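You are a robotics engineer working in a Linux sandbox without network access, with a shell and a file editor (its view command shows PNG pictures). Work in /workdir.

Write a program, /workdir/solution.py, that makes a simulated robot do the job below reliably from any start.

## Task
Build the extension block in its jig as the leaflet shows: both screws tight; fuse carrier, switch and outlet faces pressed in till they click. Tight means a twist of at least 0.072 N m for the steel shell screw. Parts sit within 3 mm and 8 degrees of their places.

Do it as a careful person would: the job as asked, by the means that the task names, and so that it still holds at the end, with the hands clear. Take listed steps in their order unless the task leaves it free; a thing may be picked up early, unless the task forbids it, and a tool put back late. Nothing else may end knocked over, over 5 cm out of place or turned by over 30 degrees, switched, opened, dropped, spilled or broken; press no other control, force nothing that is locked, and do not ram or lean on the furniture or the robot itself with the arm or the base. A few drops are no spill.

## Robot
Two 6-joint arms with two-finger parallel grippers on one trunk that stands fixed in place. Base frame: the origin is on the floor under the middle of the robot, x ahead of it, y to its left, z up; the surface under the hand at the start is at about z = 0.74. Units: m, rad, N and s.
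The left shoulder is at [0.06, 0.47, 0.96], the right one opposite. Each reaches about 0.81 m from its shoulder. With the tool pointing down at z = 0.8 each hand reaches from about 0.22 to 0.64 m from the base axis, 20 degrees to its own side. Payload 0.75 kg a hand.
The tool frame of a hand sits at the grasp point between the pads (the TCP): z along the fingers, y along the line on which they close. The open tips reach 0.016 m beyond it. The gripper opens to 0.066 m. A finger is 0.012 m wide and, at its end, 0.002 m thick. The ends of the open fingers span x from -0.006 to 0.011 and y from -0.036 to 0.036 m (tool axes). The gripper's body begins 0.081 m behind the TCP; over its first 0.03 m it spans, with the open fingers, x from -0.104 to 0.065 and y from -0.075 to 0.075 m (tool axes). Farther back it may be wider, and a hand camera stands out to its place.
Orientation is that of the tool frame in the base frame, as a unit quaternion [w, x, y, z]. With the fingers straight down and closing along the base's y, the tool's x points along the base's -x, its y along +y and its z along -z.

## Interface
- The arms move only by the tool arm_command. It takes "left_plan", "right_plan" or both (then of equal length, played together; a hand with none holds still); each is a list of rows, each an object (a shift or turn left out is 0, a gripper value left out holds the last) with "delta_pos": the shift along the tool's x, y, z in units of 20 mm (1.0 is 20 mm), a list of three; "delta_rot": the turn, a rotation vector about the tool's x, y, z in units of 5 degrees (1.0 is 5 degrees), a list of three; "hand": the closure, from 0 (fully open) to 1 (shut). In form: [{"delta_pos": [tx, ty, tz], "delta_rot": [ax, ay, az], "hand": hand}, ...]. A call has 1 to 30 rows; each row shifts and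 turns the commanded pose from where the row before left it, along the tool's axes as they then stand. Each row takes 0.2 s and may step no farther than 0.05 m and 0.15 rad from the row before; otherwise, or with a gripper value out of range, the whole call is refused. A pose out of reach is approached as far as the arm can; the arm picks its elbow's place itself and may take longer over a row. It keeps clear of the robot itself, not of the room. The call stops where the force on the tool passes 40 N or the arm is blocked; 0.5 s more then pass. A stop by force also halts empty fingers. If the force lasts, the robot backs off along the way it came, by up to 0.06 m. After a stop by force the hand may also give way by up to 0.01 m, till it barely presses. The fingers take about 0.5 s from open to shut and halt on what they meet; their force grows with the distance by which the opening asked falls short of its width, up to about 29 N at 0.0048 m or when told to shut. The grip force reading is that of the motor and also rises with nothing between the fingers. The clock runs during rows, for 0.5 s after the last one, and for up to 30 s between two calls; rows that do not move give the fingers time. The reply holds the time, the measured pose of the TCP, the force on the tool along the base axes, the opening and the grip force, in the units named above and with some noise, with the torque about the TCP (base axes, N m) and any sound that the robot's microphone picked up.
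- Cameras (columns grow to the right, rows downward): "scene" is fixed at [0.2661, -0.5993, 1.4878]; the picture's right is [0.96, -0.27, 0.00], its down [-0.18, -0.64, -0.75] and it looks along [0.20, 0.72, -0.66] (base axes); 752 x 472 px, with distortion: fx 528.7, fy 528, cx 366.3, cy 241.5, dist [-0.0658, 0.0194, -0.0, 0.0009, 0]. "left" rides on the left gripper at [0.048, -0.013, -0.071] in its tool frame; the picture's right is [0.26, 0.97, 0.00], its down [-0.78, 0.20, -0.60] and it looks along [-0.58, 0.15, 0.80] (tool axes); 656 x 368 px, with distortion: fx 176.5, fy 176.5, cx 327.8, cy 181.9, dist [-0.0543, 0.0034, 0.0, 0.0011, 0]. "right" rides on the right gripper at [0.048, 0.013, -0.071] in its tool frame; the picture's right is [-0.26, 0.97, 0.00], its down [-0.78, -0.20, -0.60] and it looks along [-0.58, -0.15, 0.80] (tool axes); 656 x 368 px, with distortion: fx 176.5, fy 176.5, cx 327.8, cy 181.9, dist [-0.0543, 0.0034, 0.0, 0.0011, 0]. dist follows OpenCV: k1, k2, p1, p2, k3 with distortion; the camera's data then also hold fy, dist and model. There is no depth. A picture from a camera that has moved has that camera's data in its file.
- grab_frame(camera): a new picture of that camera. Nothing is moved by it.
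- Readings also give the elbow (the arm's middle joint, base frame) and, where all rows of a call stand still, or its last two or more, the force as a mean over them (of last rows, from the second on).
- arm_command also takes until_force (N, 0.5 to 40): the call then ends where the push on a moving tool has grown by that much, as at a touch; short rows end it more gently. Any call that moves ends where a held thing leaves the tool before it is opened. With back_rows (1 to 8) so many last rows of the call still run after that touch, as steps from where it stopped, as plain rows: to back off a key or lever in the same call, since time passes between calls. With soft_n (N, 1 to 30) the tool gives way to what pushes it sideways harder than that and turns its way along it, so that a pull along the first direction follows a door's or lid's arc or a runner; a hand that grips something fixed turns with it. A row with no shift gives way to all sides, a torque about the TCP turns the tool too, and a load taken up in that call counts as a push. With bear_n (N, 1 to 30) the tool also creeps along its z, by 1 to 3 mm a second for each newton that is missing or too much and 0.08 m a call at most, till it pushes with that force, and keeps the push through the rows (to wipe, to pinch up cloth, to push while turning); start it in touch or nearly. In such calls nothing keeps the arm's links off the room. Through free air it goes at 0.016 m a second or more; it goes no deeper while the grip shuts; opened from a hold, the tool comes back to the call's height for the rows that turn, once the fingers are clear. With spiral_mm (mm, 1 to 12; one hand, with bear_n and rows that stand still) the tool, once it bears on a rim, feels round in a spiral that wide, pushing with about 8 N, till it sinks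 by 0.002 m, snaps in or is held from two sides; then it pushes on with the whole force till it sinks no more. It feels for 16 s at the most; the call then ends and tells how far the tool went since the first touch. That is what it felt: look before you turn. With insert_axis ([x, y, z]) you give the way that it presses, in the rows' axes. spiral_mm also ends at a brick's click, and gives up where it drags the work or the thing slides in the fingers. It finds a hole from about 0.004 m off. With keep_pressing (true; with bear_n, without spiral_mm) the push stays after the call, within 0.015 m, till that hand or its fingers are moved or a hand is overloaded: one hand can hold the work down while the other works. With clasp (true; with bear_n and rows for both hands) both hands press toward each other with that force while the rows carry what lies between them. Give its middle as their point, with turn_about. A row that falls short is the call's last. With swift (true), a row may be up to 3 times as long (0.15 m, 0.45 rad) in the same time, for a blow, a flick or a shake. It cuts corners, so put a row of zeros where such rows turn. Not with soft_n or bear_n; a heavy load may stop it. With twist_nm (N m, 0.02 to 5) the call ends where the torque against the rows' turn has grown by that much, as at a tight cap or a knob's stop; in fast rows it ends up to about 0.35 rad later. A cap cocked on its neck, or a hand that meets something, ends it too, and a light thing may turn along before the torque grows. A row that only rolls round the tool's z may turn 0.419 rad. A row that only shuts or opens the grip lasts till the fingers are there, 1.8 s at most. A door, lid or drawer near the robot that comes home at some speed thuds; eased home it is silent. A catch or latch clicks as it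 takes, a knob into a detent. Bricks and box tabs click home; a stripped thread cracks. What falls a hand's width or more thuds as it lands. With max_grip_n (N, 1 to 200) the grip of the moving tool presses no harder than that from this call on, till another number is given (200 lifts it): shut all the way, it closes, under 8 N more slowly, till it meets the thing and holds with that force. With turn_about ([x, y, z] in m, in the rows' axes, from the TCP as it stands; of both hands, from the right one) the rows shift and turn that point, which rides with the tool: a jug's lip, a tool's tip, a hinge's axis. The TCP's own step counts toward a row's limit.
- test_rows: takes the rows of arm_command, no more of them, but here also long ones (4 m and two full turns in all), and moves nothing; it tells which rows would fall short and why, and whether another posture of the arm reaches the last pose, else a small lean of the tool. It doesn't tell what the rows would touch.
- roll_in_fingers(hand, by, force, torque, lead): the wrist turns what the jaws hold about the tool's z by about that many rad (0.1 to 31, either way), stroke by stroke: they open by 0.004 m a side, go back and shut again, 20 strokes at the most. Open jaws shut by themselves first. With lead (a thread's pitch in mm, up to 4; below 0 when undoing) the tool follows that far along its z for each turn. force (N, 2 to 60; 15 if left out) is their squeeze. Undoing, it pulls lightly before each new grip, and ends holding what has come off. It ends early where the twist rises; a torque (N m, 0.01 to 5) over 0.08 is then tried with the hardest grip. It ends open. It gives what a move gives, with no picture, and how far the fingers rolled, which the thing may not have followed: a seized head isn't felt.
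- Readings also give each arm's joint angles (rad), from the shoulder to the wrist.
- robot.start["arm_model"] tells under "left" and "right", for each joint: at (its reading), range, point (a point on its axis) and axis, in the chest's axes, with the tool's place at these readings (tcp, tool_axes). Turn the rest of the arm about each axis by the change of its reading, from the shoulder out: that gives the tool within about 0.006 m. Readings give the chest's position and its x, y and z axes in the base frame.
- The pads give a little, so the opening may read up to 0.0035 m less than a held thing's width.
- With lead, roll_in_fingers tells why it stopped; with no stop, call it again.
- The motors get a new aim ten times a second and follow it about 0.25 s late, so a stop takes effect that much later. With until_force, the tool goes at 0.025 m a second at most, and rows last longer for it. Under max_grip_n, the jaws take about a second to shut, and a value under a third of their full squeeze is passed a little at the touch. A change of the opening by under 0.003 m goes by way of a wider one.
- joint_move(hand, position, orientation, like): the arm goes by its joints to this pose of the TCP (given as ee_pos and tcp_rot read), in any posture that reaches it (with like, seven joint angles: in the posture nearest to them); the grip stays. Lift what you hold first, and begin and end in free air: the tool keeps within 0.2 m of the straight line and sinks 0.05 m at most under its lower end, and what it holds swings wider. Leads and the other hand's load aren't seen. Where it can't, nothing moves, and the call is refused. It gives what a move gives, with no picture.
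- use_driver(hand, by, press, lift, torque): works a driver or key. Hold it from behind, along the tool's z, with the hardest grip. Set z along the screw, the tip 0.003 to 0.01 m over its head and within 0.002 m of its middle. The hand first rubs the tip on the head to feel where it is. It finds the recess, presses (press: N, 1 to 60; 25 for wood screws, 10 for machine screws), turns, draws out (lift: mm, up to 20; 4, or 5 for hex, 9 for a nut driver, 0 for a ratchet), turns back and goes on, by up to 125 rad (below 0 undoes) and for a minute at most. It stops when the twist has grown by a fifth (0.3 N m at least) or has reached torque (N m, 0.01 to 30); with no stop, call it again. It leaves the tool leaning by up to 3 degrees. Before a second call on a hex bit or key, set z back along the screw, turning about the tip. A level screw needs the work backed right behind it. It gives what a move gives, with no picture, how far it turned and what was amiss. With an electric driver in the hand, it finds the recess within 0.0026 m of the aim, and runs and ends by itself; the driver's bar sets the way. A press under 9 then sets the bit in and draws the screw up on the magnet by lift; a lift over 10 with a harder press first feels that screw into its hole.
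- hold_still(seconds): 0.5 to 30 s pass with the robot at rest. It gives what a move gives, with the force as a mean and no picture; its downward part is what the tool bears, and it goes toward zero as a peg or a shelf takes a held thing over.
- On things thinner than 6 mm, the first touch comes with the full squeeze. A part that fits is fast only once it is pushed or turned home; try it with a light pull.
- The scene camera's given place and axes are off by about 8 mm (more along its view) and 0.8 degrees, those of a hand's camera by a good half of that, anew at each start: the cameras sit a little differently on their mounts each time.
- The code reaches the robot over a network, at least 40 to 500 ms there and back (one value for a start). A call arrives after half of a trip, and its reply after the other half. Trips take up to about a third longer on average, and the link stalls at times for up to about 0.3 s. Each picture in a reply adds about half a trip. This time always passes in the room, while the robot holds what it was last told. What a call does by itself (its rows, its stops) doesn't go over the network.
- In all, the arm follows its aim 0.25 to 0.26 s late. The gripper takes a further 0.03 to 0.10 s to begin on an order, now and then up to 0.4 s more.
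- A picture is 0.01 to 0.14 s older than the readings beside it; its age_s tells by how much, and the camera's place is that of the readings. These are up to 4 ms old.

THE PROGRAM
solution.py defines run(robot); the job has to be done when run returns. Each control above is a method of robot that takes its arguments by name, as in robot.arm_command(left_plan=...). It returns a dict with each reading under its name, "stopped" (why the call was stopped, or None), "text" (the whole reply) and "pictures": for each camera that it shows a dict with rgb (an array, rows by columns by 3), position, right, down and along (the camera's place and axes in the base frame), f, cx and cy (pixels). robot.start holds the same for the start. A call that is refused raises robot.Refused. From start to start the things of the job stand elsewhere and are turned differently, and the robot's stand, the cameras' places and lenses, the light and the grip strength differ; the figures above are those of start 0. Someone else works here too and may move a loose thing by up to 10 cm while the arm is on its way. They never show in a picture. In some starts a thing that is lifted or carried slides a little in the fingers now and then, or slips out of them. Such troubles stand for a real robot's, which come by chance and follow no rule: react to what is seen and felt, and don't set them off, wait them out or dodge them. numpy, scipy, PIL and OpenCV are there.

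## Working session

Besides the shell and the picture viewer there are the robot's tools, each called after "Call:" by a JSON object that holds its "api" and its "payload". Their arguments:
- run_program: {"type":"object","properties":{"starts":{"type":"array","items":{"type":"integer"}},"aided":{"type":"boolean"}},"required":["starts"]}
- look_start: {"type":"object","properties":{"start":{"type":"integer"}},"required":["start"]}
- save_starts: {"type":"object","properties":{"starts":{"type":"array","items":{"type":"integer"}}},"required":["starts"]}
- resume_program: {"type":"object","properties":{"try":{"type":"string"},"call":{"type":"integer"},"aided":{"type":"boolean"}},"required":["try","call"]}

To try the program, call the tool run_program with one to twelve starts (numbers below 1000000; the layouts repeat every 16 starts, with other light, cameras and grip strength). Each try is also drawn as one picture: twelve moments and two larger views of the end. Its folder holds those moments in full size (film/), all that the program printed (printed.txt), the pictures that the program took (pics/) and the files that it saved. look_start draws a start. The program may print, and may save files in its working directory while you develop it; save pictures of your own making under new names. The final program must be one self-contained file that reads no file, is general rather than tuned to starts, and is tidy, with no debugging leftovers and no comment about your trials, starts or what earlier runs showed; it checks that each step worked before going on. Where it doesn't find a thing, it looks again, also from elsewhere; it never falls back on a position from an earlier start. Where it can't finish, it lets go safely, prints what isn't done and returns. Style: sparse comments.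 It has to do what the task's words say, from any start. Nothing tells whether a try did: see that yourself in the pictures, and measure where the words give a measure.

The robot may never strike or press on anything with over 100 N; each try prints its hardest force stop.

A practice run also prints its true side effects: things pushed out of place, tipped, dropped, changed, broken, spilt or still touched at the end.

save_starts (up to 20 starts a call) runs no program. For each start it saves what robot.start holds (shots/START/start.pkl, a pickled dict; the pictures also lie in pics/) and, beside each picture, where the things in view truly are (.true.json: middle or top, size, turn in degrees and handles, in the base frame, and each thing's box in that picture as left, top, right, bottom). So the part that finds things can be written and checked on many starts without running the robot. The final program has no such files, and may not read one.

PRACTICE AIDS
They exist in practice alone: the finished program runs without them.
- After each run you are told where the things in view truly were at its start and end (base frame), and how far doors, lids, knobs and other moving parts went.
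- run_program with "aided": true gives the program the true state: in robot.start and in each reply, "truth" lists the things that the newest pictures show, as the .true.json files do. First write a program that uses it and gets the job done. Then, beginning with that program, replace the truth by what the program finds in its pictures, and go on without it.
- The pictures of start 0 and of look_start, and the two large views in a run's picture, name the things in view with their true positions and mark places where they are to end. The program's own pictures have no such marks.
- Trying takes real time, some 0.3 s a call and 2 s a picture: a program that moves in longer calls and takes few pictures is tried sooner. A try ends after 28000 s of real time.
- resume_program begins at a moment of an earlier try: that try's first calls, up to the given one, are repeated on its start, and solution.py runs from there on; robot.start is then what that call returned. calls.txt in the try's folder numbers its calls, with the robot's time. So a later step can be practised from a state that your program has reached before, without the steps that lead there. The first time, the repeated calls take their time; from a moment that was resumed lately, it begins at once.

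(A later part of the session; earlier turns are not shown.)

```bash
cd /workdir/src; cat 00_geometry.py 10_shapes.py 15_parts.py
```

```text
"""Builds the extension block: finds the parts, pulls the jig within reach, assembles, pushes the jig back."""
import copy
import functools
import itertools
import re
from types import SimpleNamespace as Record

import cv2
import numpy as np
from scipy.spatial import ConvexHull
from scipy.spatial.transform import Rotation

MM = 1e-3
DEG = np.pi / 180
X, Y, Z = np.eye(3)
RANDOM = np.random.default_rng(0)


# ---------------------------------------------------------------- geometry

def rot(vector):
    return cv2.Rodrigues(np.array(vector, float))[0]


def rotvec(R):
    return cv2.Rodrigues(np.ascontiguousarray(R[:3, :3]))[0].ravel()


def pose(R=None, p=(0, 0, 0)):
    T = np.eye(4)
    T[:3, 3] = p
    if R is not None:
        T[:3, :3] = R
    return T


def at(x=0, y=0, z=0, yaw=0):
    return pose(rot(Z * yaw), np.array([x, y, z]) * MM)


def inv(T):
    return pose(T[:3, :3].T, -T[:3, :3].T @ T[:3, 3])


def apply(T, points):
    return np.asarray(points) @ T[:3, :3].T + T[:3, 3]


def shifted(T, shift):
    return pose(T[:3, :3], T[:3, 3] + shift)


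def nudged(T, step, pivot=None):
    """T shifted by step[:3] and turned by step[3:] about the pivot, all in the outer frame's axes."""
    R = rot(step[3:])
    pivot = T[:3, 3] if pivot is None else pivot
    return pose(R @ T[:3, :3], pivot + R @ (T[:3, 3] - pivot) + step[:3])


def gap(A, B):
    """The step that takes A to B."""
    return np.r_[B[:3, 3] - A[:3, 3], rotvec(B[:3, :3] @ A[:3, :3].T)]


def norm(v):
    return np.sqrt(np.einsum('...k,...k', v, v))


def unit(v):
    return v / (norm(v)[..., None] + 1e-12)


def wrap(angle):
    return (angle + np.pi) % (2 * np.pi) - np.pi


def yaw_of(T):
    return np.arctan2(T[1, 0], T[0, 0])


def level(angle):
    return np.array([np.cos(angle), np.sin(angle), 0])


def downward(yaw, pitch=0, lean=0):
    """Tool axes with the camera's side toward yaw; a positive pitch lowers the camera's side."""
    return rot(Z * yaw) @ np.diag([1., -1, -1]) @ rot(X * lean) @ rot(-Y * pitch)


# ---------------------------------------------------------------- arm kinematics

SHOULDER = {'left': np.array([.06, .47, .96]), 'right': np.array([.06, -.47, .96])}
UPPER_ARM, FOREARM, HAND = np.array([.05955, 0, .3]), .3, .19975
LOWEST = np.array([-2.9, -1.7, .5, -2.9, .3, -2.95])
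HIGHEST = np.array([2.9, 1.18, 2.9, 2.9, 2.12, 2.95])


def chain(side, q):
    """Tool pose, elbow, wrist and joint axes."""
    waist = rot(Z * q[0])
    elbow = SHOULDER[side] + waist @ rot(Y * q[1]) @ UPPER_ARM
    forearm = waist @ rot(Y * (q[1] + q[2])) @ rot(Z * q[3])
    wrist = elbow + FOREARM * forearm[:, 2]
    R = forearm @ rot(Y * q[4]) @ rot(Z * q[5])
    axes = np.array([Z, waist[:, 1], waist[:, 1], forearm[:, 2], forearm[:, 1], R[:, 2]])
    return pose(R, wrist + HAND * R[:, 2]), elbow, wrist, axes


def forward(side, q):
    return chain(side, q)[0]


def jacobian(side, q, point):
    _, elbow, wrist, axes = chain(side, q)
    origins = np.array([SHOULDER[side], SHOULDER[side], elbow, wrist, wrist, wrist])
    return np.c_[np.cross(axes, point - origins), axes].T


def inverse(side, T):
    """Joint angles for a tool pose or an array of them; beyond reach the elbow comes out straight."""
    w = T[..., :3, 3] - HAND * T[..., :3, 2] - SHOULDER[side]
    length, crank = norm(UPPER_ARM), np.arctan2(UPPER_ARM[0], UPPER_ARM[2])
    bend = np.arccos(np.clip((norm(w) ** 2 - length ** 2 - FOREARM ** 2) / (2 * length * FOREARM), -1, 1))
    waist = np.arctan2(w[..., 1], w[..., 0])
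    lift = (np.arctan2(norm(w[..., :2]), w[..., 2]) - crank
            - np.arctan2(FOREARM * np.sin(bend), length + FOREARM * np.cos(bend)))
    c, s, C, S = np.cos(waist), np.sin(waist), np.cos(lift + bend + crank), np.sin(lift + bend + crank)
    M = np.stack([c * C, s * C, -S, -s, c, 0 * c, c * S, s * S, C], -1).reshape(*w.shape, 3) @ T[..., :3, :3]
    return np.stack([waist, lift, bend + crank, np.arctan2(M[..., 1, 2], M[..., 0, 2]),
                     np.arccos(np.clip(M[..., 2, 2], -1, 1)), np.arctan2(M[..., 2, 1], -M[..., 2, 0])], -1)


def allowed(q):
    return ((q > LOWEST) & (q < HIGHEST)).all(-1)


def awkwardness(side, T):
    """The cost of working at each tool pose: near the ends of the joints' ranges or with the hand aslant."""
    q = inverse(side, T)
    bend, wrist, roll, slant = q[..., 2], q[..., 4], np.abs(q[..., 5]), 1 + T[..., 2, 2]
    excess = [3 * (.85 - bend), 4 * (bend - 2.1), 4 * (.65 - wrist), 2 * (roll - 2.5)]
    possible = allowed(q) & (bend > .62) & (wrist > .4) & (roll < 2.8) & (slant < .5)
    return np.where(possible, np.maximum(excess, 0).sum(0) + 4 * slant, np.inf)


# ---------------------------------------------------------------- shapes (mm)

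def box(x, y, width, depth, bottom, top):
    return np.array(list(itertools.product((x - width / 2, x + width / 2), (y - depth / 2, y + depth / 2),
                                           (bottom, top))), float)


def slab(width, depth, radius, bottom, top):
    arc = np.linspace(0, np.pi / 2, 4)
    return np.array([[i * (width / 2 - radius + radius * np.cos(a)), j * (depth / 2 - radius + radius * np.sin(a)), z]
                     for i in (-1, 1) for j in (-1, 1) for a in arc for z in (bottom, top)])


def lathe(*profile, x=0, sides=12):
    angles = np.arange(sides) * 2 * np.pi / sides
    return np.array([[x + r * np.cos(a), r * np.sin(a), z] for a in angles for r, z in profile])


def walls(x, width, depth, thick, bottom, top):
    return ([box(x + s * (width + thick) / 2, 0, thick, depth + 2 * thick, bottom, top) for s in (-1, 1)]
            + [box(x, s * (depth + thick) / 2, width, thick, bottom, top) for s in (-1, 1)])


def outline(x, y, width, depth, z):
    corners = box(x, y, width, depth, z, z)[[0, 2, 6, 4]]
    return [(corners[k - 1], corners[k]) for k in range(4)]


def fill(x, y, z, step):
    """Points over the surface of a box given by its three ranges."""
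    axes = [np.linspace(a, b, 1 + int(np.ceil((b - a) / step))) for a, b in (x, y, z)]
    points = np.array(list(itertools.product(*axes)))
    return points[((points == points.min(0)) | (points == points.max(0))).any(1)]


class Shape:
    """The first convex solid less the cuts, plus the other solids; marks are lines drawn on it."""

    def __init__(self, solids, cuts=(), marks=(), step=1.5, channel='colour', polar=False):
        self.solids, self.cuts, self.channel, self.polar = solids, len(cuts), channel, polar
        self.corners = np.vstack(solids) * MM
        planes, self.first, lines = [], [], []
        for k, points in enumerate([solids[0], *cuts, *solids[1:]]):
            hull = ConvexHull(points * MM)
            eq = hull.equations
            self.first.append(len(planes))
            planes += list(eq[np.unique(np.round(eq, 6) + 0., axis=0, return_index=True)[1]])
            for i, neighbours in enumerate(hull.neighbors):
                for corner, j in enumerate(neighbours):
                    if j > i and eq[i, :3] @ eq[j, :3] < .9999:
                        lines.append((*hull.points[np.delete(hull.simplices[i], corner)], k))
        lines += [(a * MM, b * MM, -1) for a, b in marks]
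        self.planes = np.array(planes)
        self.owner = np.repeat(np.arange(len(self.first)), np.diff(self.first + [len(planes)]))
        samples = []
        for a, b, k in lines:
            n = int(np.clip(norm(b - a) / (step * MM), 1, 100))
            samples += [np.r_[a + (b - a) * (i + .5) / n, (b - a) / n, k] for i in range(n)]
        samples = np.array(samples)
        self.points, self.spans, self.is_mark = samples[:, :3], samples[:, 3:6], samples[:, 6] < 0

    def holds(self, points):
        within = np.maximum.reduceat(points @ self.planes[:, :3].T + self.planes[:, 3], self.first, axis=1) < 0
        return within[:, 0] & ~within[:, 1:self.cuts + 1].any(1) | within[:, self.cuts + 1:].any(1)

    def cast(self, origin, rays):
        """Distance (9 where nothing is hit), surface normal and solid along each ray."""
        slope = (rays @ self.planes[:, :3].T).astype(np.float32)
        slope[slope == 0] = 1e-12
        t = -(self.planes[:, :3] @ origin + self.planes[:, 3]).astype(np.float32) / slope
        enter = np.maximum.reduceat(np.where(slope < 0, t, -9), self.first, axis=1)
        leave = np.minimum.reduceat(np.where(slope > 0, t, 9), self.first, axis=1)
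        n, row = self.cuts + 1, np.arange(len(rays))
        through = np.zeros(len(rays), int)
        for _ in range(min(self.cuts, 3)):
            exits = np.where((enter[:, 1:n] < enter[:, :1] + 2e-6) & (leave[:, 1:n] > enter[:, :1]), leave[:, 1:n], -9)
            cut = exits.argmax(1)
            inside = exits[row, cut] > 0
            enter[inside, 0], through[inside] = exits[row, cut][inside], cut[inside] + 1
        enter[(enter > leave - 2e-6) | (enter < 0)] = 9
        enter[:, 1:n] = 9
        solid = enter.argmin(1)
        depth = enter[row, solid]
        solid = np.where(solid == 0, through, solid)
        face = np.where(self.owner == solid[:, None], np.abs(t - depth[:, None]), 99).argmin(1)
        normal = self.planes[face, :3] * np.where((solid > 0) & (solid < n), -1, 1)[:, None]
        return depth, normal, np.where(depth < 9, solid, -1)

    def edges(self, T, view):
        """The edge samples that the view shows; each one's side vector points to the farther surface."""
        i = np.flatnonzero(view.sees(apply(T, self.points)))
        origin = apply(inv(T), view.T[:3, 3])
        distance = norm(self.points[i] - origin)
        ray = unit(self.points[i] - origin)
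        side = np.cross(ray, unit(self.spans[i]))
        across, side = norm(side), unit(side)
        a, b = (self.cast(origin, ray + s * side * 4e-5 / distance[:, None]) for s in (1, -1))
        swap = a[0] < b[0]
        jump = np.abs(a[0] - b[0]) > 8e-4
        keep = ((np.abs(np.minimum(a[0], b[0]) - distance) < 6e-4) & (across > .15)
                & (jump | ((a[1] * b[1]).sum(1) < .8) | self.is_mark[i]))
        outer = np.maximum(a[0], b[0]) > 8
        far_up = (np.where(swap, b[1][:, 2], a[1][:, 2]) > .9) & ~outer
        near_up = np.where(swap, a[1][:, 2], b[1][:, 2]) > .9
        shade = np.where(near_up & (~far_up | jump), -1, np.where(far_up & ~near_up & ~jump, 1, 0))
        return Record(points=self.points[i][keep], spans=self.spans[i][keep], outer=outer[keep], shade=shade[keep],
                      side=(side * np.where(swap, -1, 1)[:, None])[keep], mark=self.is_mark[i][keep])


# The jig's frame: origin under the middle of the lower shell, x toward the cord, y away from the robot.
FLOOR, RIM, LID = 2.6, 16, 30
SCREW_X, FACE_X, FUSE_X, SWITCH_X, SLEEVE_X, STRIP_X, STRIP_Y = (-100, 79), (-71, -37, -3), 28, 56, 97, -37, 9.5
MAT, BOARD = (0, -45, 526, 240), (0, -45, 536, 250)
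BOARD_THICKNESS = 12
BENCH_FRONT = -.28
STOPS = [box(s * 115.5, 0, 10, 28, 0, 6) for s in (-1, 1)] + [box(0, s * 33.5, 100, 10, 0, 6) for s in (-1, 1)]
FIXTURES = ([box(187, -33, 30, 26, 0, 6), box(172, -100, 56, 22, 0, 12), box(237, -107, 30, 30, 0, 58)]
            + [box(-205 + x, y, 10, 16, 0, 6) for x in (-40, 40) for y in (0, 40)])
LOWER_SOLIDS = ([slab(220, 56, 6, 0, RIM)]
                + [wall for x in SCREW_X for wall in walls(x, 4.8, 4.8, 2.6, FLOOR, 26.6)]
                + walls(FUSE_X, 12.5, 28.5, 2.7, FLOOR, 9.7) + walls(SWITCH_X, 20.5, 26.5, 2.7, FLOOR, 9.7)
                + walls(SLEEVE_X, 14.5, 18.6, 2.6, FLOOR, 7.1)
                + [box(STRIP_X + x, a * STRIP_Y + b * 2.5, 4.7, 2.4, FLOOR, 9.2) for x in (-44, -16, 16, 44)
                   for a in (-1, 1) for b in (-1, 1)]
                + [box(STRIP_X + b * 49.7, a * STRIP_Y, 2.4, 6, FLOOR, 9.2) for a in (-1, 1) for b in (-1, 1)]
                + [box(a * 94, b * 23.3, 8, 2.4, FLOOR, 20) for a in (-1, 1) for b in (-1, 1)])
LOWER_CUTS = [slab(214, 50, 3, FLOOR, RIM), box(108.5, 0, 3, 13, 12, RIM)]
UPPER_CUTS = ([slab(214, 50, 3, 0, 11.4), box(FUSE_X, 0, 13.4, 29.4, 11, 14), box(SWITCH_X, 0, 21.4, 27.6, 11, 14)]
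              + [box(x, 0, 26, 34, 11, 14) for x in FACE_X] + [lathe((2.5, 11), (2.5, 14), x=x) for x in SCREW_X])
LOWER = Shape(LOWER_SOLIDS, LOWER_CUTS, step=2.5, polar=True)
CLOSED = Shape([slab(220, 56, 6, 0, RIM + 13.8)], [cut + RIM * Z for cut in UPPER_CUTS], step=2)
MAT_SHAPE = Shape([box(*MAT, -.01, 0)], step=5, channel='green', polar=True)

# A finger in the tool's axes, from its pad's plane outward; the lines are its outline as the hand's camera sees it.
FINGER = [np.array([[-1.3, 0, 16], [8, 0, 16], [8.3, 2.4, 16], [-1.3, 2.4, 16], [-29, 7.7, -60], [24, 7.7, -60],
                    [19, 25, -35], [-19, 25, -35], [24, 26, -60], [-29, 26, -60]]),
          np.array([[x, y, z] for y in (7, 26) for x, z in ((18, -38), (27, -46), (28, -56), (22, -85),
                                                            (-24, -85), (-24, -45))])]
PAD_X = 3.4
FINGER_LINES = [((-3.7, .7, 9.4), (-24, 6.4, -46.7), 14, 1), ((1.5, 0, 16), (5.2, 0, 16), 3, -1),
                ((9.4, 4.9, 10.5), (17, 21.7, -27.7), 12, -1)]


def on_finger(points, sign, width):
    return np.asarray(points, float) * [1, sign, 1] + [0, sign * width / MM / 2, 0]


def along_x(points, z):
    return points[:, [2, 1, 0]] + [0, 0, z]


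def ring(y, radius, z):
    points = lathe((radius, z), sides=10) + [0, y, 0]
    return list(zip(points, np.roll(points, 1, 0)))


class Kind:
    """A sort of part. Its frame has the origin under its middle and the jig's axes when it is in place.

    holds: (point, closing axis, width); the first is the one to assemble with.
    bites: how far the fingertips may reach past that point.
    depth: how far the part sinks into its seat; catch: how much of that is left when it meets its snap or thread.
    aside: a place next to its seat where it stands on the rim.
    patch: a box on the part and its colours, which tell its top from its bottom.
    """

    def __init__(self, name, colours, shape, seats, holds, bites, depth, aside=(0, 0), catch=0, twins=2, patch=None, holes=()):
        self.name, self.colours, self.shape, self.seats, self.patch = name, colours, shape, seats, patch
        self.depth, self.catch, self.aside = depth * MM, catch * MM, np.r_[aside, 0, 0] * MM
        self.low, self.high = shape.corners.min(0), shape.corners.max(0)
        self.middle, self.size = (self.low + self.high) / 2, norm(self.high - self.low)
        self.skin = fill(*zip(self.low, self.high), .012)
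        inner = RANDOM.uniform(self.low, self.high, (600, 3))
        self.inner = inner[shape.holds(inner)][:70] - self.middle
        margin = .003 + .02 * self.size
        self.outer = fill(*zip(self.low - margin, self.high + margin), margin + .1 * self.size) - self.middle
        self.outer = np.vstack([self.outer] + [np.array(hole) * MM - self.middle for hole in holes])
        self.twins = [at(yaw=2 * np.pi * k / twins) for k in range(twins)]
        self.grips = []
        for (point, axis, width), angle, flip, bite, twin in itertools.product(
                holds, np.arange(-180, 180, 7.5) * DEG, (0, np.pi), bites, self.twins[:max(1, twins // 2)]):
            R = rot(axis * angle) @ downward(flip + np.pi / 2 * axis[0])
            self.grips.append(Record(T=twin @ pose(R, (point + R @ [-PAD_X, 0, bite - 16]) * MM), width=width * MM,
                                     cost=.12 * (bites[0] - bite), seating=axis is holds[0][1] and R[2, 2] < -.6))


STRIP = Kind('contact strip', ['brass'],
             Shape([box(0, 0, 96, 2.1, 0, 12.6)] + [box(x, 0, 8, 4, 11.6, 18.6) for x in (-34, 0, 34)]),
             [at(STRIP_X, y, FLOOR) for y in (STRIP_Y, -STRIP_Y)], [((0, 0, 14), Y, 4)], (6, 3, 0),
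             depth=6.6)
SWITCH = Kind('switch', ['black', 'red'], Shape([box(0, 0, 19.6, 25.6, .2, 27.6), box(0, 0, 14.8, 20.3, 27.6, 31.5)]),
              [at(SWITCH_X, 0, FLOOR)], [((0, 0, 19), Y, 26), ((0, 0, 19), X, 20)], (8, 5, 2, -1),
              depth=7, aside=(1.6, 2), catch=4.4, patch=(box(0, 0, 16, 22, 28, 33), ['red']))
FUSE = Kind('fuse carrier', ['blue'], Shape([box(0, 0, 11.7, 27.6, .2, 29.8)], marks=outline(0, 0, 2.4, 16.5, 29.8)),
            [at(FUSE_X, 0, FLOOR)], [((0, 0, 20), Y, 28), ((0, 0, 20), X, 12)], (9, 5, 2, -1),
            depth=7, aside=(1.6, 2), catch=4.4,
            patch=(box(0, 0, 14, 19, 11, 13), ['brass', 'wood', 'bench', 'grey', 'white', 'black']))
SLEEVE = Kind('cord sleeve', ['grey'],
              Shape([box(0, 0, 13.8, 17.5, .2, 19.6), along_x(lathe((6.7, 7), (4.1, 24.1)), 11.7)]),
              [at(SLEEVE_X, 0, FLOOR)], [((0, 0, 13), Y, 18), ((8.5, 0, 11.7), X, 31)], (6, 3, 0, -2),
              depth=4.4, aside=(-2.6, 0), twins=1)
UPPER = Kind('upper shell', ['white'], Shape([slab(220, 56, 6, 0, 13.8)], UPPER_CUTS, step=2),
             [at(0, 0, RIM)], [((x, 0, 8), Y, 56) for x in (3, -22, 28)], (5, 2),
             depth=5, twins=1,
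             holes=[(x + a, b, 12) for x in FACE_X + (SWITCH_X,) for a in (-5, 0, 5) for b in (-8, -3, 3, 8)])
SCREW = Kind('screw', ['steel'], Shape([lathe((4.5, 16.2), (4.5, 19.4)), lathe((2.1, 0), (2.1, 16.2))], step=1),
             [at(x, 0, LID - 16) for x in SCREW_X], [((0, 0, 18), Y, 9)], (4, 2),
             depth=16, aside=(0, 3.5), catch=8, twins=12)
FACE = Kind('outlet face', ['pink'], Shape([slab(31, 38.8, 3, 6.8, 11.8), box(0, 0, 25, 33, 0, 6.8)],
                                           marks=ring(9.5, 2.4, 11.8) + ring(-9.5, 2.4, 11.8)),
            [at(x, 0, LID - 7) for x in FACE_X], [((0, 0, 9.5), Y, 39), ((0, 0, 9.5), X, 31)], (4, 1.5),
            depth=7, aside=(1.2, 2), catch=4)
KINDS = STRIP, SWITCH, FUSE, SLEEVE, UPPER, SCREW, FACE


class Part:
    """T is its pose; grip is the pose of the tool that holds it, in the part's frame."""

    def __init__(self, kind, T):
        self.kind, self.seat, self.grip = kind, None, None
        self.place(T)

    def place(self, T):
        self.T = T
        if self.kind is SCREW and abs(T[2, 2]) < .9:
            self.T = T @ at(yaw=np.arctan2(T[2, 1], T[2, 0]))

    @property
    def centre(self):
        return apply(self.T, self.kind.middle)

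    def block(self):
        return around(self.T, self.kind.shape.corners / MM, 'part')

    def solids(self):
        return [apply(self.T, solid * MM) for solid in self.kind.shape.solids]
```

```bash
cd /workdir/src; cat 20_vision.py 30_room.py 40_arm.py
```

```text
# ---------------------------------------------------------------- pictures

class View:
    """One picture with the camera's pose T; range is how far (level, mm) each pixel sees, 0 on the fingers."""

    def __init__(self, picture, T):
        self.rgb, self.T = picture['rgb'], T
        self.K = np.array([[picture['f'], 0, picture['cx']], [0, picture['fy'], picture['cy']], [0, 0, 1]])
        self.dist = np.array(picture['dist'], float)
        self.range = np.full(self.rgb.shape[:2], 9999, np.int16)
        self.cache = {}

    def project(self, points):
        c = (np.asarray(points) - self.T[:3, 3]) @ self.T[:3, :3]
        depth = np.maximum(c[..., 2], .3 * norm(c))
        x, y = c[..., 0] / depth, c[..., 1] / depth
        r = x * x + y * y
        k1, k2, p1, p2, k3 = self.dist
        g = 1 + r * (k1 + r * (k2 + r * k3))
        return np.stack([self.K[0, 0] * (x * g + 2 * p1 * x * y + p2 * (r + 2 * x * x)) + self.K[0, 2],
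                         self.K[1, 1] * (y * g + p1 * (r + 2 * y * y) + 2 * p2 * x * y) + self.K[1, 2]], -1)

    def rays(self, pixels):
        flat = cv2.undistortPointsIter(np.array(pixels, float).reshape(-1, 1, 2), self.K, self.dist, None, None,
                                       (3, 20, 1e-7)).reshape(-1, 2)
        return unit(np.c_[flat, np.ones(len(flat))] @ self.T[:3, :3].T)

    def sees(self, points, uv=None):
        offset = np.asarray(points) - self.T[:3, 3]
        uv = self.project(points) if uv is None else uv
        (u, v), (rows, columns) = np.moveaxis(uv, -1, 0), self.range.shape
        inside = (u > 3) & (u < columns - 4) & (v > 3) & (v < rows - 4) & (offset @ self.T[:3, 2] > .33 * norm(offset))
        reach = self.range[((v + .5) * inside).astype(int), ((u + .5) * inside).astype(int)]
        return inside & (np.hypot(offset[..., 0], offset[..., 1]) < reach * MM)

    def channel(self, name):
        if name not in self.cache:
            self.cache[name] = CHANNELS[name](self).astype(np.float32)
        return self.cache[name]

    def gradient(self, name, blur):
        if (name, blur) not in self.cache:
            image = cv2.GaussianBlur(self.channel(name), (0, 0), blur)
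            self.cache[name, blur] = [np.atleast_3d(g) * blur for g in np.gradient(image, axis=(1, 0))]
        return self.cache[name, blur]


def greenness(view):
    rgb = cv2.GaussianBlur(view.rgb.astype(np.float32), (0, 0), .8)
    return np.clip((rgb[..., 1] - rgb[..., 0]) / (rgb[..., 1] + rgb[..., 0] + 20), -.1, .12) * 2


CHANNELS = {
    'colour': lambda view: np.sqrt(view.rgb / np.float32(255) + .02),
    'log': lambda view: np.log(view.rgb.mean(2) + 60),
    'green': greenness,
}


def sample(image, uv, how=cv2.INTER_CUBIC):
    uv = uv.astype(np.float32)
    return cv2.remap(image, uv[..., 0], uv[..., 1], how, borderMode=cv2.BORDER_REPLICATE)


def edge_peaks(image, uv, normal, span, polarity):
    """Offsets and strengths of the edges met along each normal; a known polarity damps the others."""
    steps = np.arange(-span - 1, span + 1.01, .5)
    line = uv[:, None] + steps[None, :, None] * normal[:, None]
    along = normal[:, None, ::-1] * [1, -1]
    profile = np.atleast_3d(sum(sample(image, line + k * along) for k in (-1, 0, 1)) / 3)
    change = profile[:, 2:] - profile[:, :-2]
    g = np.sqrt((change ** 2).mean(2)) * np.where(change.mean(2) * polarity[:, None] < 0, .15, 1)
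    before, middle, after = g[:, :-2], g[:, 1:-1], g[:, 2:]
    peak = (middle >= before) & (middle > after)
    return steps[2:-2] + peak * .25 * (after - before) / np.maximum(2 * middle - after - before, 1e-6), middle * peak


def edge_terms(view, shape, T, edges, span, pivot):
    """For each edge sample: how the pose moves it in the picture, the peaks near it, and its weight."""
    points = apply(T, edges.points)
    uv = view.project(points)
    slope = np.stack([view.project(points + 1e-5 * axis) - uv for axis in (X, Y, Z)], 1) * 1e5
    along = np.einsum('nk,nkj->nj', edges.spans @ T[:3, :3].T, slope)
    normal = unit(along[:, ::-1] * [1, -1])
    push = np.einsum('nkj,nj->nk', slope, normal)
    sign = np.where((push * (edges.side @ T[:3, :3].T)).sum(1) < 0, -1, 1)[:, None]
    offsets, strengths = edge_peaks(view.channel(shape.channel), uv, normal * sign, span, edges.shade * shape.polar)
    return np.c_[push, np.cross(points - pivot, push)] * sign, offsets, strengths, np.minimum(norm(along) / 3, 1)


def pull_to_edges(terms, span, prior, moved):
    """The step that best takes the samples to their peaks, its certainty, and each sample's support."""
    J, offsets, strengths, length = (np.concatenate(part) for part in zip(*terms))
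    appeal = strengths ** 2.5 / (strengths ** 2 + .03 ** 2)
    step = np.zeros(len(prior))
    for scale in np.geomspace(span * .7, max(.4, span * .25), 6):
        pull = appeal * np.exp(-.5 * ((offsets - (J @ step)[:, None]) / scale) ** 2)
        total = pull.sum(1)
        support = length * total / (total + .08)
        weighted = J * (support / (3 * scale ** 2))[:, None]
        info = weighted.T @ J
        step = np.linalg.solve(info + prior, weighted.T @ ((pull * offsets).sum(1) / (total + 1e-9)) - prior @ moved)
    return step, Record(info=info, score=support.sum() / length.sum(), count=length.sum())


def certainty(spread, axes=np.eye(3)):
    """spread: a pose's doubt in mm and degrees along the axes."""
    frame = np.kron(np.eye(2), axes)
    return frame @ np.diag(1 / (np.array(spread) * np.repeat([MM, DEG], 3)) ** 2) @ frame.T


def fit(shapes, T, views, spread, spans=(5, 3, 2, 1.5), axes=np.eye(3), pivot=(0, 0, 0)):
    """Moves shapes that share a pose onto the pictures' edges; they turn about the pivot, a point of theirs."""
    start, result = T @ pose(p=pivot), Record(T=T, score=0, info=np.zeros((6, 6)), count=0)
    for k, span in enumerate(spans):
        if k % 3 == 0:
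            seen = [(view, shape, edges) for view in views for shape in shapes for edges in [shape.edges(T, view)]
                    if len(edges.points) > 5]
        if seen:
            centre = T @ pose(p=pivot)
            terms = [edge_terms(view, shape, T, edges, span, centre[:3, 3]) for view, shape, edges in seen]
            step, result = pull_to_edges(terms, span, certainty(spread, axes), gap(start, centre))
            result.T = T = nudged(T, step, centre[:3, 3])
    return result


def lattice(reach, step):
    return np.array(list(itertools.product(*[np.arange(-(r // step), r // step + 1) * step for r in reach]))) * MM


def edge_match(shape, T, views, shifts, blur=1., most=120):
    """How well the shape's edges lie on the pictures' edges, for each of the shifts."""
    total, weight = np.zeros(len(shifts)), 1e-9
    for view in views:
        edges = shape.edges(T, view)
        if len(edges.points) < 6:
            continue
        few = slice(None, None, 1 + len(edges.points) // most)
        points = apply(T, edges.points[few])
        uv = view.project(points)
        along = view.project(points + edges.spans[few] @ T[:3, :3].T) - uv
        length = norm(along) * few.step
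        normal = unit(along[:, ::-1] * [1, -1])
        aside = view.project(points + .1 * MM * unit(edges.side[few]) @ T[:3, :3].T) - uv
        nx, ny = (normal * np.sign((aside * normal).sum(1))[:, None]).T[..., None].astype(np.float32)
        moved = view.project((points + shifts[:, None]).astype(np.float32))
        gx, gy = (np.atleast_3d(sample(g, moved, cv2.INTER_LINEAR)) for g in view.gradient(shape.channel, blur))
        across, aslant = gx * nx + gy * ny, gx * ny - gy * nx
        strength = np.maximum(np.sqrt((across ** 2).mean(2)) - np.sqrt((aslant ** 2).mean(2)), 0)
        if shape.polar:
            strength *= across.mean(2) * edges.shade[few] >= 0
        total += strength / (strength + .015) @ length
        weight += length.sum()
    return total / weight


class Hidden:
    """A shape without the edges that lie behind the screens, each a shape and its pose."""

    def __init__(self, shape, screens):
        self.shape, self.screens, self.channel, self.polar = shape, screens, shape.channel, shape.polar

    def edges(self, T, view):
        edges = self.shape.edges(T, view)
        for screen, U in self.screens:
            origin = apply(inv(U), view.T[:3, 3])
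            rays = apply(inv(U) @ T, edges.points) - origin
            if len(rays):
                keep = screen.cast(origin, unit(rays))[0] > norm(rays) - .0015
                edges = Record(**{name: values[keep] for name, values in vars(edges).items()})
        return edges


class FingerOutline:
    channel, polar = 'log', True

    def __init__(self, width):
        rows = [np.c_[np.linspace(a, b, n), np.tile(np.r_[unit(b - a) * 4, np.cross(Y, unit(b - a)) * turn], (n, 1))]
                for sign in (-1, 1) for *ends, n, turn in FINGER_LINES for a, b in [on_finger(ends, sign, width)]]
        self.rows = np.vstack(rows) * MM

    def edges(self, T, view):
        rows = self.rows[view.sees(apply(T, self.rows[:, :3]))]
        return Record(points=rows[:, :3], spans=rows[:, 3:6], side=rows[:, 6:], shade=np.ones(len(rows)))


def find_mount(views, width):
    """Where the camera truly sits on the hand, from the fingers' outline; the views hold its given place."""
    fingers, shifts = FingerOutline(width), lattice((13, 13, 13), 1.5)
    match = edge_match(fingers, np.eye(4), views, shifts, 2.) - (norm(shifts) / .08) ** 2
    found = fit([fingers], pose(p=shifts[match.argmax()]), views, (3, 3, 3, .3, .3, .3), (6, 4, 3, 2, 2))
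    return inv(found.T) @ views[0].T, found.score


def hand_mask(view, mount, width):
    fingers = Shape([on_finger(solid, sign, width) for sign in (-1, 1) for solid in FINGER], step=100)
    rows, columns = view.range.shape
    pixels = np.mgrid[1.5:rows:4, 1.5:columns:4][::-1].reshape(2, -1).T
    hit = fingers.cast(mount[:3, 3], view.rays(pixels) @ view.T[:3, :3] @ mount[:3, :3].T)[0] < 9
    soft = cv2.resize(hit.reshape(rows // 4, columns // 4).astype(np.float32), (columns, rows))
    return (cv2.GaussianBlur(soft, (0, 0), 2.5) < .1) * np.int16(9999)


# ---------------------------------------------------------------- what the arms must keep clear of

def finger_points():
    points = []
    for back in (0, 3, 7, 12, 18, 26, 36, 48, 62, 78):
        slope = min(back, 72)
        points += list(fill((-1.3 - .36 * slope, 8.3 + .26 * slope), (.1 * slope, min(2.4 + .44 * slope, 26)),
                            (16 - back, 16 - back), 5 + back / 4))
    return np.array(points)


FINGER_POINTS = finger_points()
HAND_POINTS = np.vstack([fill((-26, 26), (-62, 62), (-100, -84), 18), fill((30, 60), (-22, 22), (-100, -76), 16),
                         fill((-104, -62), (-19, 19), (-125, -96), 14), fill((-60, 28), (-26, 26), (-150, -105), 24)])


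@functools.lru_cache(200)
def hand_points(width):
    return np.vstack([on_finger(FINGER_POINTS, sign, width) for sign in (-1, 1)] + [HAND_POINTS]) * MM


def block(frame, x, y, z, radius=0, name=''):
    """A box given by its ranges in the frame (mm), grown by the radius."""
    low, high = np.array([x, y, z], float).T
    return Record(T=frame @ pose(p=(low + high) / 2 * MM), half=(high - low) / 2 * MM, radius=radius * MM, name=name)


def around(frame, points, name=''):
    return block(frame, *zip(points.min(0), points.max(0)), name=name)


def driver(frame, x, y):
    return [block(frame, (x, x), (y, y), (122, 196), 17, 'driver'), block(frame, (x, x), (y, y), (58, 120), 4, 'driver'),
            around(frame, box(x, y, 30, 30, 0, 58), 'driver')]


STAND = block(np.eye(4), (-300, 175), (-700, 700), (0, 860), name='stand')
TALL = ('bench', 'leaflet', 'driver', 'stand')


class Obstacles:
    def __init__(self, blocks):
        self.blocks, self.nearby = blocks, {}
        self.R = np.hstack([b.T[:3, :3] for b in blocks]).astype(np.float32)
        self.origin = np.hstack([b.T[:3, 3] @ b.T[:3, :3] for b in blocks]).astype(np.float32)
        self.half = np.hstack([b.half for b in blocks]).astype(np.float32)
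        self.radius = np.array([b.radius for b in blocks], np.float32)

    def near(self, point, reach):
        key = tuple((point / .04).round())
        if key not in self.nearby:
            close = self.distances(np.array([key]) * .04)[0] < reach
            self.nearby[key] = Obstacles([b for b, keep in zip(self.blocks, close) if keep or b.name in TALL])
        return self.nearby[key]

    def distances(self, points):
        """From each point to each block; below zero inside."""
        d = (np.abs(points.astype(np.float32) @ self.R - self.origin) - self.half).reshape(len(points), -1, 3)
        outside = np.maximum(d, 0)
        inside = np.minimum(np.maximum(np.maximum(d[..., 0], d[..., 1]), d[..., 2]), 0)
        return np.sqrt(np.einsum('nbk,nbk->nb', outside, outside)) + inside - self.radius

    def arm_clearance(self, side, q, points):
        T, elbow, wrist, _ = chain(side, q)
        links = np.vstack([np.linspace(elbow, wrist, 13), np.linspace(wrist, wrist + .06 * T[:3, 2], 4)])
        return min(self.distances(apply(T, points)).min(), self.distances(links).min() - .033)

    def hide(self, eye, points):
        """Whether a block stands between the eye and each point."""
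        steps = np.linspace(.12, .9, 14)[:, None, None]
        between = (points + (eye - points) * steps).reshape(-1, 3)
        return (self.distances(between).min(1) < 0).reshape(len(steps), -1).any(0)


# ---------------------------------------------------------------- one arm

class Trouble(Exception):
    """A step did not work out; the caller retries."""


class Lost(Trouble):
    """The part is not where it was thought to be."""


OPEN = .066
STIFFNESS = np.array([65, 200, 200, 40, 200, 13])
PARKED = {side: pose(downward(np.pi), [.27, sign * .47, 1.09]) for side, sign in (('left', 1), ('right', -1))}


def quaternion_pose(position, q):
    w, v = q[0], np.array(q[1:], float)
    return pose(rot(unit(v) * 2 * np.arctan2(norm(v), w)), position)


def camera_pose(picture):
    u, _, vt = np.linalg.svd(np.array([picture['right'], picture['down'], picture['along']]).T)
    return pose(u @ vt, picture['position'])


def between(A, B, step, turn=.08):
    """Poses on the straight way from A to B, without A."""
    way = gap(A, B)
    n = int(max(1, np.ceil(norm(way[:3]) / step), np.ceil(norm(way[3:]) / turn)))
    return [nudged(A, way * k / n) for k in range(1, n + 1)]


class Arm:
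    """Poses are true ones: the readings plus the joint offsets that the calibration finds."""

    def __init__(self, robot, side):
        self.robot, self.side, self.sounds = robot, side, []
        self.offset = self.usual_offset = np.zeros(6)
        self.read(robot.start)
        self.aim, self.goal = self.read_pose, self.q
        self.heading = self.slack = self.lag = np.zeros(6)
        self.opening, self.part = OPEN, None
        self.picture = robot.start['pictures'][side]
        self.given_mount = inv(self.read_pose) @ camera_pose(self.picture)
        self.mount = self.seen_mount = self.given_mount
        self.masks, self.mat_colour = {}, None

    def read(self, reply):
        self.reply = reply
        self.read_pose = quaternion_pose(reply[self.side + '_ee_pos'], reply[self.side + '_tcp_rot'])
        self.width = reply[self.side + '_gripper_width']
        self.sounds += re.findall(r'snap|pop|crack', ' '.join(re.findall(r'heard: .*', reply['text'])))

    @property
    def q(self):
        return inverse(self.side, self.read_pose) + self.offset

    @property
    def T(self):
        return forward(self.side, self.q)

    def correct(self, offset):
        self.goal, self.offset = self.goal - self.offset + offset, offset

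    def points(self):
        load = [apply(inv(self.part.grip), self.part.kind.skin)] if self.part else []
        return np.vstack([hand_points(self.opening), *load])

    def friction(self, q):
        """How far each joint's command has to lead it."""
        reach = np.hypot(*(chain(self.side, q)[2] - SHOULDER[self.side])[:2])
        band = .003 + .02 * reach
        return np.array([0, .005 - band, -.0065, 0, 0, 0]) + self.heading * [.0046, band, .0065, .0035, .003, .006]

    def send(self, aims, hand=None, **options):
        """Plays commanded poses; returns why the arm stopped early, if it did."""
        steps = []
        for T in aims:
            steps += between(steps[-1] if steps else self.aim, T, .047, .145)
        for first in range(0, len(steps), 30):
            rows = []
            for T in steps[first:first + 30]:
                move, self.aim = inv(self.aim) @ T, T
                rows.append({'delta_pos': (move[:3, 3] / .02).tolist(), 'delta_rot': (rotvec(move) / (5 * DEG)).tolist()})
                if hand is not None:
                    rows[-1]['hand'] = float(hand)
            self.read(self.robot.arm_command(**{self.side + '_plan': rows}, **options))
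            if self.reply['stopped']:
                self.aim, self.goal = self.read_pose, self.q
                return self.reply['stopped']
            if 'out of reach' in self.reply['text']:
                self.aim, self.goal = self.command(self.q), self.q
                return 'out of reach'

    def command(self, q, push=(0, 0, 0)):
        """The pose to ask for: each joint is led by its friction and by the force to be exerted."""
        lead = jacobian(self.side, q, forward(self.side, q)[:3, 3])[:3].T @ push / STIFFNESS
        return forward(self.side, q - self.offset + self.friction(q) + self.lag + lead)

    def play(self, path, opening=None, force=(0, 0, 0), **options):
        aims = []
        for q in path:
            self.slack = np.clip(self.slack + (q - self.goal) / 5e-4, -1, 1)
            self.heading, self.goal = np.where(np.abs(self.slack) == 1, self.slack, self.heading), q
            aims.append(self.command(q, force))
        if opening is not None:
            self.opening = opening
        return self.send(aims, None if opening is None else 1 - opening / OPEN, **options)

    def move(self, *poses, step=.012, fine=False, **options):
        return self.play(self.line(*poses, step=step, fine=fine), **options)

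    def stay(self, rows, **options):
        return self.play([self.goal] * rows, **options)

    def settle(self):
        """Goes on from where the arm is; the waist rests in the middle of its friction."""
        self.goal = self.q
        self.heading, self.slack = self.heading * [0, 1, 1, 1, 1, 1], self.slack * [0, 1, 1, 1, 1, 1]

    def relax(self):
        """Goes on from where the arm is, with all joints in the middle of their friction, where none creeps."""
        self.goal = self.q
        self.heading = self.slack = np.zeros(6)

    def reset(self):
        """The commanded pose drifts and cannot be read; after a move by the joints it is the measured one."""
        self.relax()
        self.lag = np.zeros(6)
        T = self.read_pose
        self.read(self.robot.joint_move(hand=self.side, position=T[:3, 3].tolist(),
                                        orientation=np.roll(Rotation.from_matrix(T[:3, :3]).as_quat(), 1).tolist(),
                                        like=list(self.reply[self.side + '_joint angles'])))
        self.aim, self.goal = self.read_pose, self.q

    def trim(self):
        """Learns from how far the free arm has missed its goal."""
        self.lag = np.clip(self.lag + (self.goal - self.q) * [0, .8, .6, .6, .6, .6], -.02, .02)
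        self.settle()

    def feel_down(self, most):
        """Sinks in small steps until the hand no longer follows; tells whether it met something."""
        heights = [self.T[2, 3]]
        for _ in range(round(most / .002) + 2):
            self.move(shifted(forward(self.side, self.goal), -.002 * Z), fine=True)
            heights.append(self.T[2, 3])
            if len(heights) > 2 and heights[-3] - heights[-1] < .0011:
                note('   felt', (np.diff(heights) * 1e3).round(1))  #D
                return True

    def without_waist(self, T):
        """T swung about the fingertips into the arm's present plane, since the waist only moves in jerks."""
        tips, wrist, waist = apply(T, .022 * Z), apply(T, -HAND * Z), self.goal[0]
        for _ in range(2):
            swing = level(waist + np.pi / 2) @ (wrist - SHOULDER[self.side]) / (wrist - tips)[2]
            T = nudged(T, np.r_[0, 0, 0, level(waist) * swing], tips)
            wrist = apply(T, -HAND * Z)
        return T

    def line(self, *poses, step=.012, fine=False, start=None):
        ends = [forward(self.side, self.goal) if start is None else start]
        ends += [self.without_waist(T) if fine else T for T in poses]
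        return [inverse(self.side, T) for a, b in zip(ends, ends[1:]) for T in between(a, b, step)]

    def sweep(self, q0, q1, step=.012):
        """The straight way in joint space, without its start."""
        probes = [forward(self.side, q) for q in np.linspace(q0, q1, 5)]
        steps = np.array([gap(a, b) for a, b in zip(probes, probes[1:])])
        n = int(np.ceil(4 * max(norm(steps[:, :3]).max(), norm(steps[:, 3:]).max() * .15, 1e-6) / step))
        return np.linspace(q0, q1, n + 1)[1:]

    def raised(self, q, height):
        T = forward(self.side, q)
        T[2, 3] = max(T[2, 3], height)
        inward = unit((SHOULDER[self.side] - T[:3, 3]) * [1, 1, 0])
        for pull in np.arange(0, .2, .01):
            if inverse(self.side, shifted(T, inward * pull))[2] > .6:
                break
        return np.clip(inverse(self.side, shifted(T, inward * pull)), LOWEST, HIGHEST)

    def route(self, goal, obstacles, margin):
        """Joint positions between which the straight ways to the goal are free, or None."""
        points, start = self.points(), self.goal
        ends = [(obstacles.arm_clearance(self.side, q, points), forward(self.side, q)[:3, 3]) for q in (start, goal)]

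        def free(q):
            tip = forward(self.side, q)[:3, 3]
            need = min(margin, *(clearance - .002 + .1 * norm(tip - end) for clearance, end in ends))
            return obstacles.arm_clearance(self.side, q, points) > need

        def clear(*way):
            return all(free(q) for a, b in zip(way, way[1:]) for path in [self.sweep(a, b)]
                       for k in (2, 0, 1, 3) for q in path[k::4])

        low = max(end[2] for _, end in ends)
        for via in [[]] + [[self.raised(start, z), self.raised(goal, z)] for z in (low + .025, .88, .94, 1.02) if z > low]:
            if clear(start, *via, goal):
                return [start, *via, goal]
        trees = [[start]], [[goal]]
        for k in range(500):
            own, other = trees[k % 2], trees[1 - k % 2]
            way = own[RANDOM.integers(len(own))]
            step = (RANDOM.normal(size=6) + [0, 0, 1, 0, 0, 0]) * [.04, .04, .04, .2, .2, .4] * RANDOM.uniform(.2, 1.3)
            q = inverse(self.side, nudged(forward(self.side, way[-1]), step))
            if allowed(q) and norm(q - way[-1]) < 1.5 and clear(way[-1], q):
                own.append(way + [q])
                rest = min(other, key=lambda end: norm(end[-1] - q) - 5 * forward(self.side, end[-1])[2, 3])
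                if clear(q, rest[-1]):
                    way = (own[-1] + rest[::-1])[::1 - 2 * (k % 2)]
                    for i in range(len(way) - 2, 0, -1):
                        if clear(way[i - 1], way[i + 1]):
                            del way[i]
                    return way

    def paced(self, way, obstacles):
        """One joint position for each row; slow where there is little room."""
        points, rows = self.points(), []
        for a, b in zip(way, way[1:]):
            path = np.vstack([a, self.sweep(a, b)])
            poses = [forward(self.side, q) for q in path]
            steps = np.array([gap(P, Q) for P, Q in zip(poses, poses[1:])])
            speed = np.clip([.7 * obstacles.arm_clearance(self.side, q, points) for q in path[1:]], .012, .036)
            time = np.r_[0, np.cumsum(np.maximum(norm(steps[:, :3]), norm(steps[:, 3:]) * .27) / speed + 1e-6)]
            ticks = np.linspace(0, time[-1], int(time[-1]) + 2)[1:]
            rows += [a + (b - a) * share for share in np.interp(ticks, time, np.linspace(0, 1, len(time)))] + [b]
        return rows

    def look(self):
        self.picture = self.robot.grab_frame(camera=self.side)['pictures'][self.side]
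        return self.view()

    def view(self):
        view = View(self.picture, np.eye(4))
        view.arm, view.width = self, self.width
        view.read_q = inverse(self.side, camera_pose(self.picture) @ inv(self.given_mount))
        self.locate(view)
        key = round(self.width / MM)
        if key not in self.masks:
            self.masks[key] = hand_mask(view, self.seen_mount, key * MM)
        view.range = self.masks[key]
        return view

    def locate(self, view):
        view.tool = forward(self.side, view.read_q + self.offset)
        view.T = view.tool @ self.mount

    def find_camera(self, pictures):
        self.seen_mount, score = find_mount([View(p, self.given_mount) for p in pictures], self.width)
        self.mount, self.masks = self.seen_mount, {}
        return score
```

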